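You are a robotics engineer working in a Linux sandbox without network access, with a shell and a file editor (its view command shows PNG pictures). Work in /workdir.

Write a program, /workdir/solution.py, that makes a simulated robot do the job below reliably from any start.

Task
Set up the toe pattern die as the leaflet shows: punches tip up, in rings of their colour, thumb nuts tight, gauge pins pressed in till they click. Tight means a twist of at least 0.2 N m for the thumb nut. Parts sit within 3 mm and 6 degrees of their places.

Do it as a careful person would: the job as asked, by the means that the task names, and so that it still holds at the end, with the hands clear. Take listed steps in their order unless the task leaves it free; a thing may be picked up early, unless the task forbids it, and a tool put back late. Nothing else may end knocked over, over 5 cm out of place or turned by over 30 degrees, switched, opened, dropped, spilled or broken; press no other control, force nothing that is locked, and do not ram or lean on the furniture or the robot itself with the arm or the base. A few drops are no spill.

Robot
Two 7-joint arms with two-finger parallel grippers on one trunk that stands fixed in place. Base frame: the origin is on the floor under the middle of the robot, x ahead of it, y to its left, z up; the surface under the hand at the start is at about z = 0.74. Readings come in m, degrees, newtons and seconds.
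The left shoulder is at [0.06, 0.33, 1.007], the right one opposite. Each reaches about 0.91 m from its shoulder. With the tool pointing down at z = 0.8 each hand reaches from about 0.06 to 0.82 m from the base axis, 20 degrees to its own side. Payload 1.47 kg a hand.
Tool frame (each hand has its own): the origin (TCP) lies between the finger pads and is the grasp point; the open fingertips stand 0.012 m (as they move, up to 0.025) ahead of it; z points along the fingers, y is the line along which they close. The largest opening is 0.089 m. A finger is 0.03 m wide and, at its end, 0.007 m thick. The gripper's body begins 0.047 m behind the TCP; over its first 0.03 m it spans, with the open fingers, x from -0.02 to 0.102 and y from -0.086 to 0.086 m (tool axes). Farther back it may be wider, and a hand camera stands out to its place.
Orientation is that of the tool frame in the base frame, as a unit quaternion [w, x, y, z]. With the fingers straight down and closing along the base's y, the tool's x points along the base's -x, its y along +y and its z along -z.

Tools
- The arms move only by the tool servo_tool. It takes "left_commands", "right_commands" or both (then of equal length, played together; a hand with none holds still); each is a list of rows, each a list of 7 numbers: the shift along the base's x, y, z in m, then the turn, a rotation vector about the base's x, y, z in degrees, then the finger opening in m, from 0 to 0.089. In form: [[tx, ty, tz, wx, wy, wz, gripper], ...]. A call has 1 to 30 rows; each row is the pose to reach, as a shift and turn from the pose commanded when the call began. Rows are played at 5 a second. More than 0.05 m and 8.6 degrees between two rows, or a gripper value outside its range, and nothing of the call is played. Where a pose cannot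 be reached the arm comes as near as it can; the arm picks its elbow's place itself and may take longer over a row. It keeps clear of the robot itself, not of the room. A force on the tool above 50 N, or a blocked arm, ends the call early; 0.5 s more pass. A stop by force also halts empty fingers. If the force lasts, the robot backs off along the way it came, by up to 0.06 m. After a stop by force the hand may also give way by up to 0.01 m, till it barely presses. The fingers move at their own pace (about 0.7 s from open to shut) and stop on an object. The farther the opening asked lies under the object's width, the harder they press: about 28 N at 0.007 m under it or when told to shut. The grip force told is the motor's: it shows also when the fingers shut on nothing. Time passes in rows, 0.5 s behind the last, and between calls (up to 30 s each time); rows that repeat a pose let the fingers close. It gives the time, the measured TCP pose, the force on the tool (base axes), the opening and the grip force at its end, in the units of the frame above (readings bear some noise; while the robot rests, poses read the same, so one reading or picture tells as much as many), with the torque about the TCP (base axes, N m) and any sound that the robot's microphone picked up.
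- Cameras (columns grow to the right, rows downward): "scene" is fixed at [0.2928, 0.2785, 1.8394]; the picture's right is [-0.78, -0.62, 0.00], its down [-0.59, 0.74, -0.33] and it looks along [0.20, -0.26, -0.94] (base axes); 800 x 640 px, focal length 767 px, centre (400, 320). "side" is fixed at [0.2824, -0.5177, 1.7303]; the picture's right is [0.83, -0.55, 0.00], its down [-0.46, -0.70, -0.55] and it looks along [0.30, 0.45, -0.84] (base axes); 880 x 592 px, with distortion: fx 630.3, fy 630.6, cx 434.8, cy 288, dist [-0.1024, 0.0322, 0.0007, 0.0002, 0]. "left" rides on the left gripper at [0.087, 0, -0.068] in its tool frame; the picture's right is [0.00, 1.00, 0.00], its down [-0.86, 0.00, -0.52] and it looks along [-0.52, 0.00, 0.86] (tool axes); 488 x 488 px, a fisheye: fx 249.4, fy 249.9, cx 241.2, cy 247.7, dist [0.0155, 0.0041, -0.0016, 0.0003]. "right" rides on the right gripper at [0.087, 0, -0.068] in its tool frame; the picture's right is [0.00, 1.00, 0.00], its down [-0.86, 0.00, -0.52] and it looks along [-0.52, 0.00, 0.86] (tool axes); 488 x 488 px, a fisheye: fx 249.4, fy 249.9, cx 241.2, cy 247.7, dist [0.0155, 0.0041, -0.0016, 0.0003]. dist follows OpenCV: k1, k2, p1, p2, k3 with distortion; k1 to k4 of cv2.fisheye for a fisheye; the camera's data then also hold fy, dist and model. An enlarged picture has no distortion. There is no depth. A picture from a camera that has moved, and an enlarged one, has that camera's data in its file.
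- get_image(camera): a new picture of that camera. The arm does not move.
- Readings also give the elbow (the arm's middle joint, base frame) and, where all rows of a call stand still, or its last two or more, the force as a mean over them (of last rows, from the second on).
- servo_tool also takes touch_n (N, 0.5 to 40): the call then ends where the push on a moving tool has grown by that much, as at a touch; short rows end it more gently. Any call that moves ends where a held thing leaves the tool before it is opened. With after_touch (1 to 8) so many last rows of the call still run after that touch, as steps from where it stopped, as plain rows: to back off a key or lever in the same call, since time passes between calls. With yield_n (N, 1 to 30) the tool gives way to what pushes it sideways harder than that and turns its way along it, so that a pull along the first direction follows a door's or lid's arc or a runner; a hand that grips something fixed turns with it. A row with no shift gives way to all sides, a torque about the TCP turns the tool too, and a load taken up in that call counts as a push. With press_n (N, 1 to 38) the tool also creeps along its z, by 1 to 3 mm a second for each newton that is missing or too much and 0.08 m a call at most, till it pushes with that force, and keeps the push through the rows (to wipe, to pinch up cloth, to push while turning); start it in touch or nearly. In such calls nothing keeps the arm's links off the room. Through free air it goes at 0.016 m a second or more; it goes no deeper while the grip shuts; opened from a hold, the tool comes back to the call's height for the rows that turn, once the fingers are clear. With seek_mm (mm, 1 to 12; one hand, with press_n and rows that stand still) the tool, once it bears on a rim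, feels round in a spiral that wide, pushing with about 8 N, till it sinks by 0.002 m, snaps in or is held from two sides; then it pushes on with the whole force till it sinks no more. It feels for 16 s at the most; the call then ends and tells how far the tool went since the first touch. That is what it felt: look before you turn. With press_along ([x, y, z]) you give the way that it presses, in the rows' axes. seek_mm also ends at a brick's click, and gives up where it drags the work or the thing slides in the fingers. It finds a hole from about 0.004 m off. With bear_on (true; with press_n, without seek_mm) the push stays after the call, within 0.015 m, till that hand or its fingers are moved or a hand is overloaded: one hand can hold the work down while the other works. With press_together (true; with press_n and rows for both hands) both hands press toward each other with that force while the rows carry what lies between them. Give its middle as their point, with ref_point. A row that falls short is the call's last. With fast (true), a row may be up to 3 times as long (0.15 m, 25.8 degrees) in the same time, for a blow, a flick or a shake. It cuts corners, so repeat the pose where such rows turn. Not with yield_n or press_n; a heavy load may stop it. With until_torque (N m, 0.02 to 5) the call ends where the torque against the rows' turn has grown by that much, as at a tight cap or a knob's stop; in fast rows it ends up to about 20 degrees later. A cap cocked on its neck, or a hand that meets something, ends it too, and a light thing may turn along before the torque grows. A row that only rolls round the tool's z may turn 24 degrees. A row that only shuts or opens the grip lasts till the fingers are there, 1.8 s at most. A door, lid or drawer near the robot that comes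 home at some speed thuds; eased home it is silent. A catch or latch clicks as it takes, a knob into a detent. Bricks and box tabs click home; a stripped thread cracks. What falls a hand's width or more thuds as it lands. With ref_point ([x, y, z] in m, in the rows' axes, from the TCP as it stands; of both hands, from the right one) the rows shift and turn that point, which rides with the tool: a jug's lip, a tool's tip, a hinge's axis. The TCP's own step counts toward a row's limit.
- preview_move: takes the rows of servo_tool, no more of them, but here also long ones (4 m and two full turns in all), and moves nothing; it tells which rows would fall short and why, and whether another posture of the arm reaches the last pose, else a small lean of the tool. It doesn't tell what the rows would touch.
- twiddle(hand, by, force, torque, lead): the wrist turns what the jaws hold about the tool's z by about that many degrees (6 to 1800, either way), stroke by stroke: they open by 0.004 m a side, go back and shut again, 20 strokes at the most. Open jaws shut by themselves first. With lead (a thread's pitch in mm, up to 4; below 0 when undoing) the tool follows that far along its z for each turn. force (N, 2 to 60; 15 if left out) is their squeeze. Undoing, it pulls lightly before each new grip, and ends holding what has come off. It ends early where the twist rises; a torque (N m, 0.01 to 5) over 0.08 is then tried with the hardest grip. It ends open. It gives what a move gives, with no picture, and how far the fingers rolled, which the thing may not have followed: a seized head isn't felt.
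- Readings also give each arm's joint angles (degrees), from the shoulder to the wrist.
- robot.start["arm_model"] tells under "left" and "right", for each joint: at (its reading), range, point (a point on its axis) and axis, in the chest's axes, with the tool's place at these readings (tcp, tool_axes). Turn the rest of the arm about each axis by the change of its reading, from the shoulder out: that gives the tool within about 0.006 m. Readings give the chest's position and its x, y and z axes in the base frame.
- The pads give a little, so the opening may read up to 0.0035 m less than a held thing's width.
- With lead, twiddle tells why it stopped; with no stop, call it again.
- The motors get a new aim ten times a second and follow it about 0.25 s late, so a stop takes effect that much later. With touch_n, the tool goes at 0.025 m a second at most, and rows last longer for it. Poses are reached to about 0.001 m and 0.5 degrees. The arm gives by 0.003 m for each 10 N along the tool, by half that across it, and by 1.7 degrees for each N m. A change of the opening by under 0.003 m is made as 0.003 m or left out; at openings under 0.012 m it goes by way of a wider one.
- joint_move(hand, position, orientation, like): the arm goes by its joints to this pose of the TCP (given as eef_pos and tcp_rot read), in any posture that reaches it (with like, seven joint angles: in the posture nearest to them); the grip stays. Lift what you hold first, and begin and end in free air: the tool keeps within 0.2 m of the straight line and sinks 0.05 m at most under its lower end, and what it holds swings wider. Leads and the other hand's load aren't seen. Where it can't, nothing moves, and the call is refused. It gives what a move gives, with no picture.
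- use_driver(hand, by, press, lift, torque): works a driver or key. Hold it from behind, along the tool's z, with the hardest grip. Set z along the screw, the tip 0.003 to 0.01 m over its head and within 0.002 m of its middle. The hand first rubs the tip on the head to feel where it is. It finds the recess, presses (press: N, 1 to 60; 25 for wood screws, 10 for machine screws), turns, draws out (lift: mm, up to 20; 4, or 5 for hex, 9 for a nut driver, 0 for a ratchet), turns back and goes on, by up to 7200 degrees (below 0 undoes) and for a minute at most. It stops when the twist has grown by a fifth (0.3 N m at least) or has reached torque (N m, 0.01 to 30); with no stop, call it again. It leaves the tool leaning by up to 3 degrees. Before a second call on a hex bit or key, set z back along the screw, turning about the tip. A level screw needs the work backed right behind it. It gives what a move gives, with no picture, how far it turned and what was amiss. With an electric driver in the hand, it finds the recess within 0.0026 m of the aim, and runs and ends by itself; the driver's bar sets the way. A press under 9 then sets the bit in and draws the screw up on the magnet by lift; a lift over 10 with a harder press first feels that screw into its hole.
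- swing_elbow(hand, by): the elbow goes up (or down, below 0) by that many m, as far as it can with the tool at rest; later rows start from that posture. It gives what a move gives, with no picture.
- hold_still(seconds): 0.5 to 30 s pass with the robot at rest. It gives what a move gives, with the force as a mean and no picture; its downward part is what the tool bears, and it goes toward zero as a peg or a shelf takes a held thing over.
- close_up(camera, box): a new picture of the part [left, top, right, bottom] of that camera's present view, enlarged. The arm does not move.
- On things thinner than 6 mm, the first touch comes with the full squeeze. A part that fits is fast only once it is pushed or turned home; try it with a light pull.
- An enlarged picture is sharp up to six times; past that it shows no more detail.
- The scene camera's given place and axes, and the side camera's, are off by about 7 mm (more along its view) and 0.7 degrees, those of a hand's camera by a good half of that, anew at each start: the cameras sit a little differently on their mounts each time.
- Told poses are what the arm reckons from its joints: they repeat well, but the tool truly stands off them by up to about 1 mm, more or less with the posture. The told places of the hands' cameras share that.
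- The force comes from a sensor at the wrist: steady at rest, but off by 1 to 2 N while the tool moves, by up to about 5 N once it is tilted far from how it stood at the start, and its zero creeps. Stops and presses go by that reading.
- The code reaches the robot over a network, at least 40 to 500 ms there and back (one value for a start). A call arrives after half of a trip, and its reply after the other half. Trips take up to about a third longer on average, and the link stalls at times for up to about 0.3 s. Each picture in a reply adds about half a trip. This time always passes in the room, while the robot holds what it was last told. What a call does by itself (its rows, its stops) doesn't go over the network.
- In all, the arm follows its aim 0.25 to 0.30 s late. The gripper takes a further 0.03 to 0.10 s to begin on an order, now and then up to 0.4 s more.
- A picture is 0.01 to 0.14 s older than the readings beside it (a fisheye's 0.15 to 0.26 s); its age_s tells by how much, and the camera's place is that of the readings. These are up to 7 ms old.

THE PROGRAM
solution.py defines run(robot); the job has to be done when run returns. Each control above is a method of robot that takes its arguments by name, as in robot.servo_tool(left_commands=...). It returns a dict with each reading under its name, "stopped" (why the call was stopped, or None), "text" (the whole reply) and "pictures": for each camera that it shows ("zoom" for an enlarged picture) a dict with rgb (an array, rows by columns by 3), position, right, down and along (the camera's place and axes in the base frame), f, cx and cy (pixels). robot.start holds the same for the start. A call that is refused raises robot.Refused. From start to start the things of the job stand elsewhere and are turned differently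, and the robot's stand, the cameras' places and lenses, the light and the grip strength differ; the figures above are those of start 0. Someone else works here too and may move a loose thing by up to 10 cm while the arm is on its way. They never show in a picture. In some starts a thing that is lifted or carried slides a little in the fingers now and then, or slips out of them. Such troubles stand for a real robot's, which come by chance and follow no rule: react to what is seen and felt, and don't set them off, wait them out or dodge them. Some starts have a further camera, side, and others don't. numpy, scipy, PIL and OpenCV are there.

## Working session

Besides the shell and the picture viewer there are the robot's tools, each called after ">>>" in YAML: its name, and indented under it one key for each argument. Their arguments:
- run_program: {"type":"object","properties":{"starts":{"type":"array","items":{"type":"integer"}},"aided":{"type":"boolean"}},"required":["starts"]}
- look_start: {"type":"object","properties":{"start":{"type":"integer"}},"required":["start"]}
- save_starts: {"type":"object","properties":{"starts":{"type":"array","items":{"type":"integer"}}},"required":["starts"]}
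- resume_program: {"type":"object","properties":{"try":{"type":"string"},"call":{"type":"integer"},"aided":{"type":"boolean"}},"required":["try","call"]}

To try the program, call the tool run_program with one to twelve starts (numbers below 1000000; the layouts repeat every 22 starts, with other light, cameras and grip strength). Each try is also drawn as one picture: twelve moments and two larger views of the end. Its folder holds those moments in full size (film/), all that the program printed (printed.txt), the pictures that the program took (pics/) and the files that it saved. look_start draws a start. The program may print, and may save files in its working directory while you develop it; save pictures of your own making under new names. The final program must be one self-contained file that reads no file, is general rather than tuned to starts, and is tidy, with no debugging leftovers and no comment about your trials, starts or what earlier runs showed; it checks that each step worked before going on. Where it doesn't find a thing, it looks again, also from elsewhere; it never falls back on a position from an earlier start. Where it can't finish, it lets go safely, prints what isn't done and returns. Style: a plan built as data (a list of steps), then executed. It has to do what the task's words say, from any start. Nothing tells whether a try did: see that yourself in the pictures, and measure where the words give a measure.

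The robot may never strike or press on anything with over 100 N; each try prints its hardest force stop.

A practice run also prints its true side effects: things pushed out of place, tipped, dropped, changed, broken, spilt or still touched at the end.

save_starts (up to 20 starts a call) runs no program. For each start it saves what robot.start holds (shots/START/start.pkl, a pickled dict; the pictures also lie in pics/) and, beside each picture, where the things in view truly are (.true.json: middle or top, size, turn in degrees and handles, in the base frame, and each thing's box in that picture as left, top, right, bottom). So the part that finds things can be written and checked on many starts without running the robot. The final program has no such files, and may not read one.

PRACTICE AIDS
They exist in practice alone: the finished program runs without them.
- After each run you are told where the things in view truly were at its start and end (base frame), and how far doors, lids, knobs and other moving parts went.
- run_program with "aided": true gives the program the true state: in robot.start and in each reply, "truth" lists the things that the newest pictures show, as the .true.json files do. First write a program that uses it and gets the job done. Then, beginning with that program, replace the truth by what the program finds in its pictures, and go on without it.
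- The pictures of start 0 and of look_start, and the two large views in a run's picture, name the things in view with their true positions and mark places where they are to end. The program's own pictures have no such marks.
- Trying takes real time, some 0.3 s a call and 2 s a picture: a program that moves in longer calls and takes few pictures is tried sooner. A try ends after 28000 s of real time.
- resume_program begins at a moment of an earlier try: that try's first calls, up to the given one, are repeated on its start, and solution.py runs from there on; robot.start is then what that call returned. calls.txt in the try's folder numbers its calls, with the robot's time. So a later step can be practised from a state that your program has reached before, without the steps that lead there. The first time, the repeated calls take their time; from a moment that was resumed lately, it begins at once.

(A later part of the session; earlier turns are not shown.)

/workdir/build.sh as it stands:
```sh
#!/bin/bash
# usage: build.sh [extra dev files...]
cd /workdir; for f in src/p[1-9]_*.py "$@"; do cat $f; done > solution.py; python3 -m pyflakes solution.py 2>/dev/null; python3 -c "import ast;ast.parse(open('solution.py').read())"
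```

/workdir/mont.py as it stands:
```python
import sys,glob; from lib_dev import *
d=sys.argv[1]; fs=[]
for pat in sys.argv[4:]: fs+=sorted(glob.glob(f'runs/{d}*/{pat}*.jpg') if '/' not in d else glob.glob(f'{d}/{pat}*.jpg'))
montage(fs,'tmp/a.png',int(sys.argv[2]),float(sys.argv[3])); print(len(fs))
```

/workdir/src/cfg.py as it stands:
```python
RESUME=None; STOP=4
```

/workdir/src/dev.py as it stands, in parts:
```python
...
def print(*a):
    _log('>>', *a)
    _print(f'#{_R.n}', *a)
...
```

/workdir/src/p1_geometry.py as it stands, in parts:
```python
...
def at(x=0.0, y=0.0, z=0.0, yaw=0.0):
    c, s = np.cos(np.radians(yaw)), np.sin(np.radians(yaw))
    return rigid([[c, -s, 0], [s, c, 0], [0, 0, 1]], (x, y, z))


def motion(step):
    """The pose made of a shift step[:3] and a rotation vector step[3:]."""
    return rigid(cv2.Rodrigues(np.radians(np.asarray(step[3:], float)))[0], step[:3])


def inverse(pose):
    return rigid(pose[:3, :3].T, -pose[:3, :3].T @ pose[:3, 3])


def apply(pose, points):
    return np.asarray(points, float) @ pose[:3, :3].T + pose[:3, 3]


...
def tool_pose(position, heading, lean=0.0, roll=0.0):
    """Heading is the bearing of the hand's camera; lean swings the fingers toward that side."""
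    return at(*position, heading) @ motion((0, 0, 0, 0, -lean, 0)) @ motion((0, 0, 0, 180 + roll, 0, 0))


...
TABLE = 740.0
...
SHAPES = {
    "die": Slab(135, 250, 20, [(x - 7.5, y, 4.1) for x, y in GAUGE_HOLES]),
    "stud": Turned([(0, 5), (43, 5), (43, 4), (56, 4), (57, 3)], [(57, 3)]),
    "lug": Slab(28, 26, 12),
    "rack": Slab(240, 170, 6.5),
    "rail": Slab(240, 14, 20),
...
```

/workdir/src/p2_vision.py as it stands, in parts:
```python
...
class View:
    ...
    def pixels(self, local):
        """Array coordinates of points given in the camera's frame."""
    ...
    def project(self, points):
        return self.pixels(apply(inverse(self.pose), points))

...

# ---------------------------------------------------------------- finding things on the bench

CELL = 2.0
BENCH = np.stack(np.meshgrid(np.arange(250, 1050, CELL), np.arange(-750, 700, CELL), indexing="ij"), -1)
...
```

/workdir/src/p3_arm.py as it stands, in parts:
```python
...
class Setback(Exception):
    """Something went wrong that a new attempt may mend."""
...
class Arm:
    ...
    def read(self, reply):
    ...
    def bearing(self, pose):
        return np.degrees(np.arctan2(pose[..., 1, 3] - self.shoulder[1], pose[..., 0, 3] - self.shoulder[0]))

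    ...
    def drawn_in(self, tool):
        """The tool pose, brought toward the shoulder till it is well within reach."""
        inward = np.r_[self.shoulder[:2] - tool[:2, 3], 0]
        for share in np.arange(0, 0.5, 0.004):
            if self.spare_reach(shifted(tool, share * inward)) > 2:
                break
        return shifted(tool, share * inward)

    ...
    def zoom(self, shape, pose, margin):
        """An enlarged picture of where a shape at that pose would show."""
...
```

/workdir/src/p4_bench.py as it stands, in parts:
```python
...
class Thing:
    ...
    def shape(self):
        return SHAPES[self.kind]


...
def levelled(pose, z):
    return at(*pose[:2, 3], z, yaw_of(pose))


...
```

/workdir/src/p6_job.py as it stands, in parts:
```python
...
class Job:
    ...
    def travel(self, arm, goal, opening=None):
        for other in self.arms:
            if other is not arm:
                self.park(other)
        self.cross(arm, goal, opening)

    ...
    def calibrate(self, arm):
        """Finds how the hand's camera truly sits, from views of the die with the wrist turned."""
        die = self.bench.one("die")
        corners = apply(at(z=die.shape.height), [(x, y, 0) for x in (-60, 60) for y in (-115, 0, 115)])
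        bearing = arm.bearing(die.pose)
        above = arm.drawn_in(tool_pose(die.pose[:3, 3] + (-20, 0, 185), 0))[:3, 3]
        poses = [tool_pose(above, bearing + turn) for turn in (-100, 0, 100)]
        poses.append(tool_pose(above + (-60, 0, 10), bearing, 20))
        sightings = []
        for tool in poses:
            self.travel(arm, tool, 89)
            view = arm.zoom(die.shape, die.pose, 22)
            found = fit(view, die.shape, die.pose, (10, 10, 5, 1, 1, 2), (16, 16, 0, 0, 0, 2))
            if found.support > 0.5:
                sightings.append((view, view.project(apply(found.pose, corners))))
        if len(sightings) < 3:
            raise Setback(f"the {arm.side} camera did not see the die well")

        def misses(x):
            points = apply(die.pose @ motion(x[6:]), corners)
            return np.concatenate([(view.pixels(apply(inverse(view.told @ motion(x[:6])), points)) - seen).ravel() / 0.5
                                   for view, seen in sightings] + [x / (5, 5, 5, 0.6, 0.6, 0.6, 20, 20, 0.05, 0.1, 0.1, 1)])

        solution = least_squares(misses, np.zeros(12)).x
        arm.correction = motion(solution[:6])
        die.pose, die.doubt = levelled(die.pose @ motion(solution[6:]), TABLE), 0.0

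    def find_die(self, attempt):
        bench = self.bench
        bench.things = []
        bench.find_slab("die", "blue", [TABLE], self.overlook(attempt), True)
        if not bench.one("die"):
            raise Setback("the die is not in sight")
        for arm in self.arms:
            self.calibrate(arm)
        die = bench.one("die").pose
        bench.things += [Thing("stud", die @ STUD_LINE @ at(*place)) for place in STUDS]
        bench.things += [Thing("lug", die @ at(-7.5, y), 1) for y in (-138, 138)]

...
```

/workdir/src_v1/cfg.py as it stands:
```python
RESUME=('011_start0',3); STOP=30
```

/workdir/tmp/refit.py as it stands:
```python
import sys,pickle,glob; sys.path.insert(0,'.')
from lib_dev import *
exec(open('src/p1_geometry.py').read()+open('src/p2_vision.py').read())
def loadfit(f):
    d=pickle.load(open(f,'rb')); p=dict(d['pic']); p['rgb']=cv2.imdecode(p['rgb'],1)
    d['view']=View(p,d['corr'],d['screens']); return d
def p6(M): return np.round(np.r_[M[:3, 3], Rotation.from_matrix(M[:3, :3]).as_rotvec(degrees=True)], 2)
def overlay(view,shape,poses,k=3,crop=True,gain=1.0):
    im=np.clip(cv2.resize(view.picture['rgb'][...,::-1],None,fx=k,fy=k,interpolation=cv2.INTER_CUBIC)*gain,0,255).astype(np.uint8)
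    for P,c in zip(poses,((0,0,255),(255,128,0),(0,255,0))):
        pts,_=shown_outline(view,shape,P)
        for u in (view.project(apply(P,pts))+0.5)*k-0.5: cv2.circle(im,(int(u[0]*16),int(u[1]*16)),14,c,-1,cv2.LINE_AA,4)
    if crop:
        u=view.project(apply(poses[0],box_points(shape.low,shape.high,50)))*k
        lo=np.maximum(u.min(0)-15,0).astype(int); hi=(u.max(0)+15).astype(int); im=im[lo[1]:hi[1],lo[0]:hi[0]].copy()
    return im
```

View /workdir/runs/016_start7/film.png

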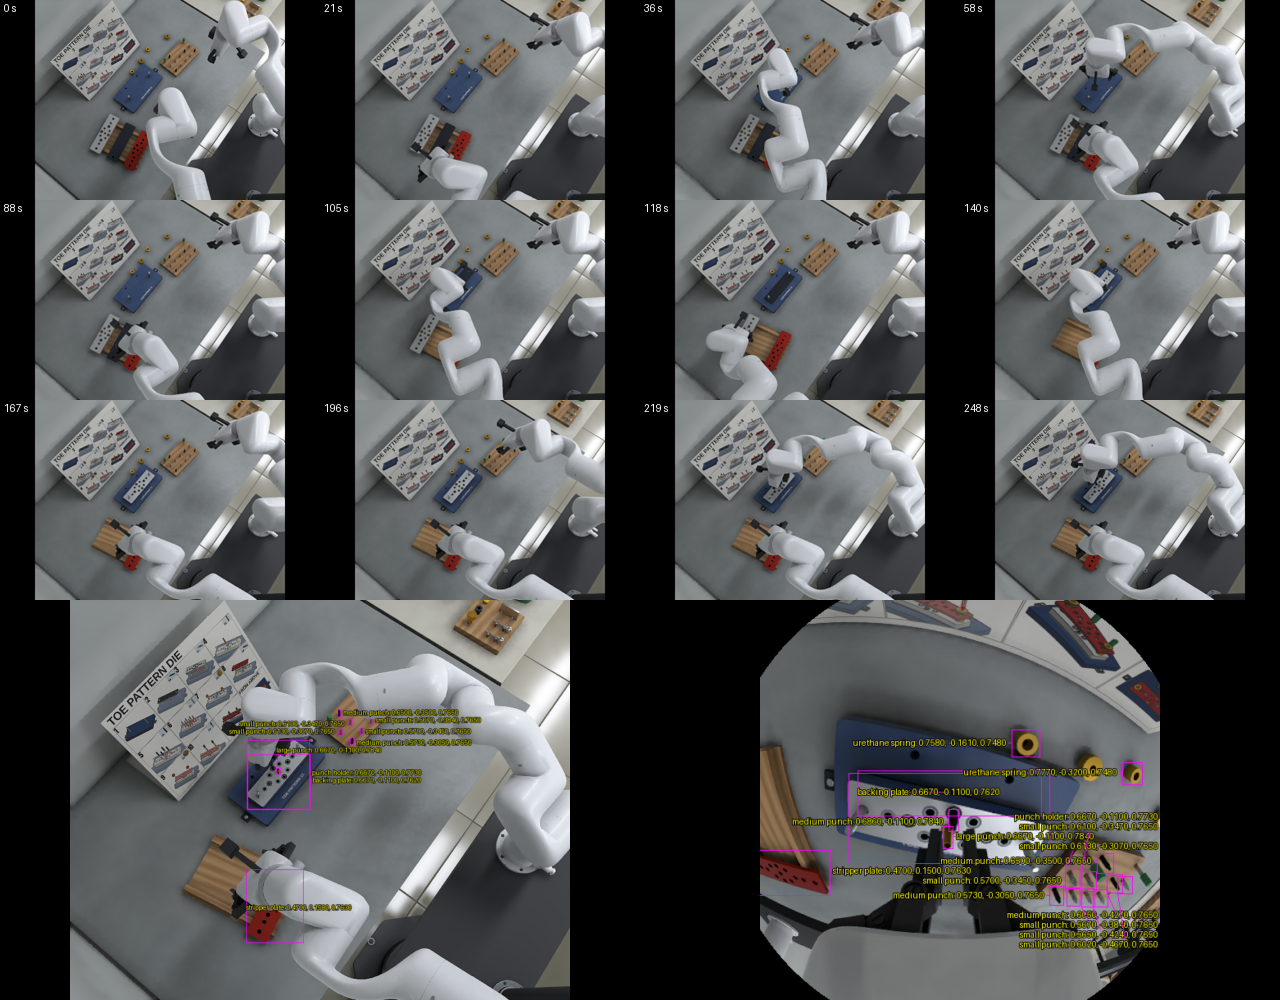

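```bash
cd /workdir && grep -n "joint l" runs/016_start7/log.txt | cut -c1-700; python3 mont.py 016_start7 4 0.6 f0019 f0021 f0023 f0025 f0029 f0032
```

```text
1:  #1 t2 joint l 0 {'hand': 'left', 'position': [0.3906, 0.0282, 1.0882], 'orientation': [9.846911277814267e-33, 1.6081226496766366e-16, 1.0, 6.123233995736766e-17], 'like': [-1.056578454780882, -7.915825534667555, 40.06841690433539, 103.5119324223278, 5.129982336176461, 82.59018317796424, -141.90968768493653]} p[390.3, 28.5, 1087.4] g88.8 F[0.0, -0.1, 0.1] j[1, -7, 38, 103, 4, 82, -141] ey0.30 
203:  #68 t144 joint l 0 {'hand': 'left', 'position': [0.6673046731238789, -0.10686817889944135, 0.8713771835688205], 'orientation': [-0.1408485279163216, -0.692571627942387, 0.6931766564684919, -0.14146503200508334], 'like': [46.33477896338026, 61.61222863955187, -37.07933102177806, 50.07850539078929, 56.28549396867781, 70.57968746141881, -78.76753629230446]} p[666.9, -107.0, 869.4] g63.9 F[-0.1, -0.2, -1.0] j[45, 60, -33, 51, 52, 68, -78] ey0.15 
8
```

View /workdir/tmp/a.png

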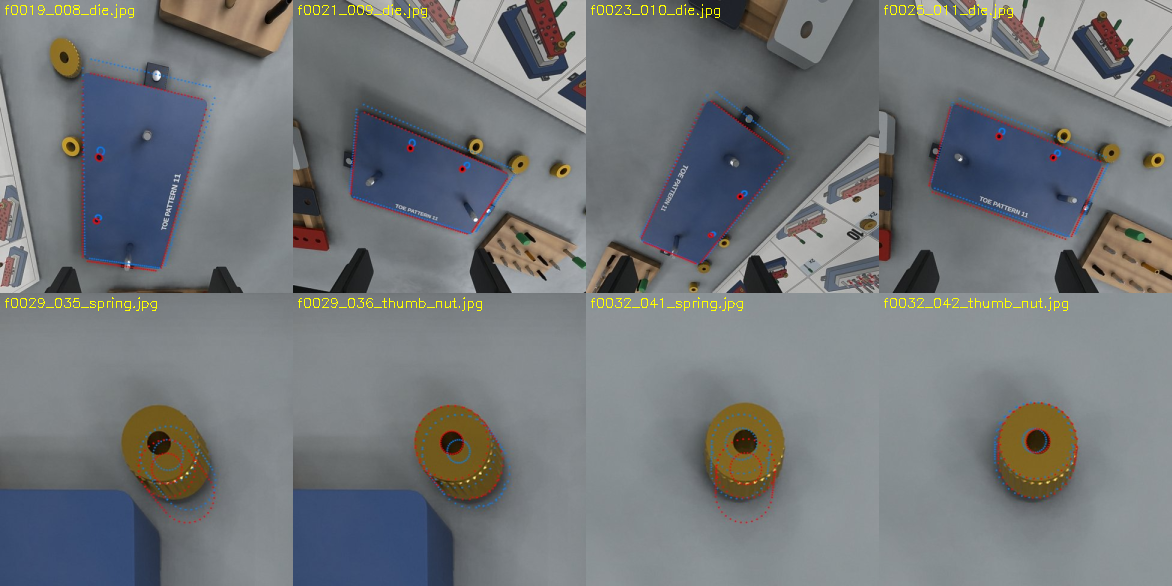

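```bash
cd /workdir && cat lib_dev.py && cat > tmp/r5.py <<'E'
exec(open('tmp/refit.py').read())
ims=[]
for f in sorted(glob.glob('runs/016_start*/f00[23]*thumb_nut.pkl')):
    d=loadfit(f); o=d['out']
    if o[1]<0.3: continue
    print(f,o[1])
    im=overlay(d['view'],SHAPES['thumb nut'],[o[0]],4); ims.append(cv2.resize(im,(400,480)))
cv2.imwrite('tmp/a.png',np.hstack(ims[:4]))
E
python3 tmp/r5.py
```

```text
import cv2, numpy as np, json
def load(path):
    p=json.load(open(path.replace('.png','.json')))
    p={k:(np.array(v) if isinstance(v,list) else v) for k,v in p.items()}
    p['rgb']=cv2.imread(path)[:,:,::-1].copy()
    return p
def montage(paths,out,cols=3,scale=1.0):
    ims=[cv2.imread(p) if isinstance(p,str) else p for p in paths]
    ims=[cv2.resize(i,None,fx=scale,fy=scale,interpolation=cv2.INTER_AREA if scale<1 else cv2.INTER_CUBIC) for i in ims]
    h=max(i.shape[0] for i in ims); w=max(i.shape[1] for i in ims)
    rows=(len(ims)+cols-1)//cols
    M=np.zeros((rows*h,cols*w,3),np.uint8)
    for k,i in enumerate(ims):
        M[k//cols*h:k//cols*h+i.shape[0],k%cols*w:k%cols*w+i.shape[1]]=i
        lab=paths[k].split('/')[-1] if isinstance(paths[k],str) else str(k)
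        cv2.putText(M,lab,(k%cols*w+4,k//cols*h+14),0,0.45,(0,255,255),1)
    cv2.imwrite(out,M)
runs/016_start0/f0028_036_thumb_nut.pkl 0.4090909090909091
runs/016_start0/f0031_042_thumb_nut.pkl 0.5714285714285714
runs/016_start7/f0029_036_thumb_nut.pkl 0.36363636363636365
runs/016_start7/f0032_042_thumb_nut.pkl 0.5267857142857143
```

View /workdir/tmp/a.png

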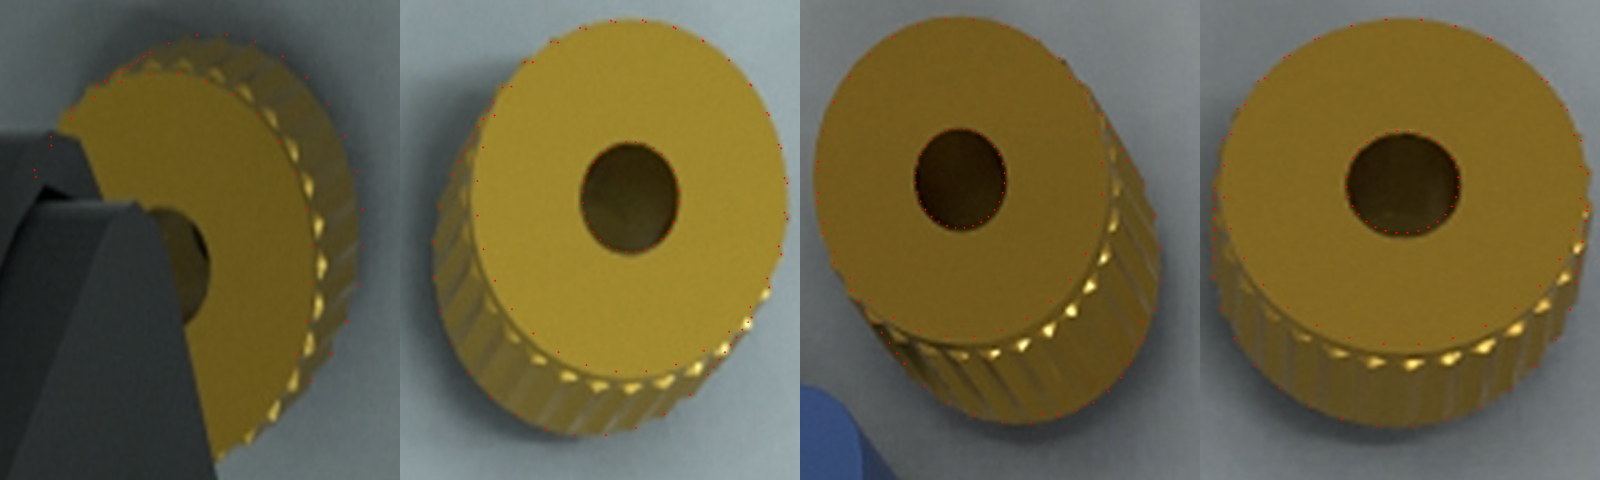

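```bash
cd /workdir && python3 - <<'E'
s=open('src/p2_vision.py').read()
marker="\n\n# ---------------------------------------------------------------- finding things on the bench"
new='''

def calibration(views, shape, guess):
    """How a hand's camera sits off its told place, and the pose of a slab on the bench that its views show.

    Also gives how many of the views bear them out.
    """
    corners = [(x, y, shape.height) for x in (-60, 60) for y in (-115, 0, 115)]
    likely = np.array([5, 5, 5, 0.6, 0.6, 0.6, 20, 20, 0.05, 0.1, 0.1, 1])

    def misses(steps):
        points = apply(guess @ motion(steps[6:]), corners)
        return np.concatenate([(view.pixels(apply(inverse(view.told @ motion(steps[:6])), points)) - seen).ravel()
                               * 2 * support ** 6 for view, seen, support in sightings] + [steps / likely])

    steps = np.zeros(12)
    for span in (16, 8, 4):
        sightings = []
        for view in views:
            view.pose = view.told @ motion(steps[:6])
            found = fit(view, shape, guess @ motion(steps[6:]), (10, 10, 5, 1, 1, 2),
                        (span, span, 0, 0, 0, 2), (span / 2, span / 2, span, 0, 0, 0))
            sightings.append((view, view.project(apply(found.pose, corners)), found.support))
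        steps = least_squares(misses, steps).x
    return motion(steps[:6]), guess @ motion(steps[6:]), sum(support > 0.8 for _, _, support in sightings)
'''
s=s.replace(marker,new+marker)
open('src/p2_vision.py','w').write(s)
s=open('src/p6_job.py').read()
a=s.index("        corners = apply(at(z=die.shape.height)"); b=s.index("    def find_die")
s=s[:a]+'''        bearing = arm.bearing(die.pose)
        above = arm.drawn_in(tool_pose(die.pose[:3, 3] + (-20, 0, 185), 0))[:3, 3]
        poses = [tool_pose(above, bearing + turn) for turn in (-100, 0, 100)]
        views = []
        for tool in poses + [tool_pose(above + (-60, 0, 10), bearing, 20)]:
            self.travel(arm, tool, 89)
            views.append(arm.zoom(die.shape, die.pose, 22))
        correction, pose, good = calibration(views, die.shape, die.pose)
        if good < 3:
            raise Setback(f"the {arm.side} camera did not see the die well")
        arm.correction, die.pose, die.doubt = correction, levelled(pose, TABLE), 0.0

'''+s[b:]
open('src/p6_job.py','w').write(s)
E
cat > tmp/r6.py <<'E'
exec(open('tmp/refit.py').read())
import time
_f=fit
def fit(*a):
    o=_f(*a); print('   ',round(o.support,2),p6(inverse(a[2])@o.pose)); return o
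for r in sys.argv[1:]:
    fs=sorted(glob.glob(f'runs/{r}/f00[0-2]*_die.pkl')); fs=[f for f in fs if loadfit(f)['searches'][0][0]==16][:8]
    for g in (fs[:4],fs[4:]):
        ds=[loadfit(f) for f in g]; t=time.time()
        c,p,n=calibration([d['view'] for d in ds],SHAPES['die'],ds[0]['guess']); print(r,p6(c),p6(p),n,time.time()-t)
E
export OMP_NUM_THREADS=1; python3 tmp/r6.py 016_start7 016_start0
```

```text
    0.97 [-2.01 -3.01  0.65  0.03 -0.04  0.48]
    0.97 [ 3.65 -9.91  0.32  0.17  0.05  0.45]
    0.98 [ 9.45 -2.6   0.41  0.1   0.12  0.44]
    0.99 [ 3.13 -9.46  1.59  0.05 -0.05  0.42]
    0.97 [ 0.16 -0.09  0.01  0.08  0.04  0.05]
    0.97 [-0.11 -0.17 -0.18  0.05  0.08  0.01]
    0.98 [0.01 0.11 0.04 0.07 0.01 0.01]
    0.99 [-0.05 -0.01 -0.02  0.06 -0.1  -0.02]
    0.97 [ 0.16 -0.08  0.01  0.08  0.05  0.05]
    0.97 [-0.11 -0.17 -0.18  0.05  0.08  0.01]
    0.98 [0.01 0.12 0.04 0.07 0.01 0.01]
    0.99 [-0.05 -0.   -0.02  0.05 -0.1  -0.02]
016_start7 [-4.61  2.85  2.28  0.03 -0.12  0.42] [ 6.7376e+02 -1.1006e+02  7.4000e+02  1.0000e-02  1.0000e-02 -1.1000e-01] 4 1.21573805809021
    0.97 [ 3.3   9.71 -8.32  0.32 -0.22 -0.06]
    0.98 [-8.44  1.21 -8.48  0.17  0.41 -0.14]
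    0.98 [ 2.07 -8.59 -8.51 -0.16 -0.01 -0.07]
    0.99 [ -4.98   2.54 -11.05   0.28   0.34  -0.06]
    0.97 [-0.   -0.    0.02  0.1  -0.03  0.04]
    0.98 [-0.21 -0.07  0.05 -0.03  0.19 -0.04]
    0.98 [ 0.04  0.01 -0.02  0.07 -0.14  0.04]
    0.99 [ 0.12  0.02 -0.1   0.14  0.13 -0.03]
    0.97 [-0.   -0.    0.03  0.1  -0.03  0.04]
    0.98 [-0.21 -0.07  0.06 -0.03  0.18 -0.04]
    0.98 [ 0.03  0.01 -0.01  0.07 -0.14  0.04]
    0.99 [ 0.12  0.02 -0.09  0.14  0.12 -0.03]
016_start7 [  2.83  -2.1  -11.5    0.17   0.16   0.21] [ 6.7482e+02 -1.0945e+02  7.4000e+02  3.0000e-02 -0.0000e+00 -3.1000e-01] 4 1.177999496459961
    0.97 [-1.77 -0.19  3.58 -0.01 -0.33  0.18]
    0.96 [ 0.17  0.14  3.08  0.33 -0.1   0.23]
    0.9 [-1.19  1.87  3.23 -0.3   0.11  0.22]
    0.99 [-1.11  0.57  3.97  0.15 -0.1   0.24]
    0.97 [ 0.06  0.19  0.16 -0.07 -0.21 -0.05]
    0.96 [ 0.18  0.01 -0.28  0.23 -0.16 -0.01]
    0.9 [-0.35  0.04 -0.12 -0.2   0.05 -0.01]
    0.99 [-0.04 -0.23  0.35  0.04 -0.15 -0.01]
    0.97 [ 0.06  0.2   0.16 -0.08 -0.21 -0.05]
    0.96 [ 0.18  0.01 -0.28  0.22 -0.17 -0.01]
    0.9 [-0.35  0.04 -0.12 -0.2   0.05 -0.01]
    0.99 [-0.03 -0.23  0.35  0.04 -0.15 -0.01]
016_start0 [-0.1  -0.14  3.65  0.13  0.06 -0.02] [ 6.2484e+02 -9.9200e+00  7.4000e+02  0.0000e+00 -2.0000e-02  3.9000e-01] 4 1.1648609638214111
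    0.91 [ 1.98 -0.53 -1.07  0.17 -0.49 -0.26]
    0.98 [ 0.35  0.89 -1.25  0.23  0.35 -0.34]
    0.93 [-0.28 -1.31 -1.59 -0.63  0.23 -0.42]
    0.98 [ 1.05  1.31 -1.03  0.23  0.1  -0.19]
    0.91 [-0.19 -0.07 -0.03  0.06 -0.08  0.06]
    0.98 [-0.1   0.08  0.02 -0.14  0.16 -0.02]
    0.92 [ 0.22 -0.19 -0.29 -0.36 -0.11 -0.1 ]
    0.98 [ 0.08  0.12  0.18 -0.04 -0.02  0.01]
    0.91 [-0.19 -0.07 -0.03  0.06 -0.08  0.06]
    0.98 [-0.11  0.09  0.01 -0.15  0.16 -0.02]
    0.92 [ 0.22 -0.2  -0.29 -0.36 -0.12 -0.1 ]
    0.97 [ 0.08  0.13  0.19 -0.04 -0.05  0.01]
016_start0 [-0.19  0.78 -0.85 -0.03  0.23  0.47] [ 6.2556e+02 -1.0560e+01  7.4000e+02 -1.0000e-02 -0.0000e+00 -1.7000e-01] 4 1.1886444091796875
```

```bash
cd /workdir && sed -i 's/likely = np.array(\[5, 5, 5, 0.6/likely = np.array([5, 5, 9, 0.6/; s/for span in (16, 8, 4):/for span in (18, 6):/' src/p2_vision.py && echo "RESUME=None; STOP=0" > src/cfg.py && ./build.sh src/dev.py src/devrun.py src/cfg.py
```

```text
(no output)
```

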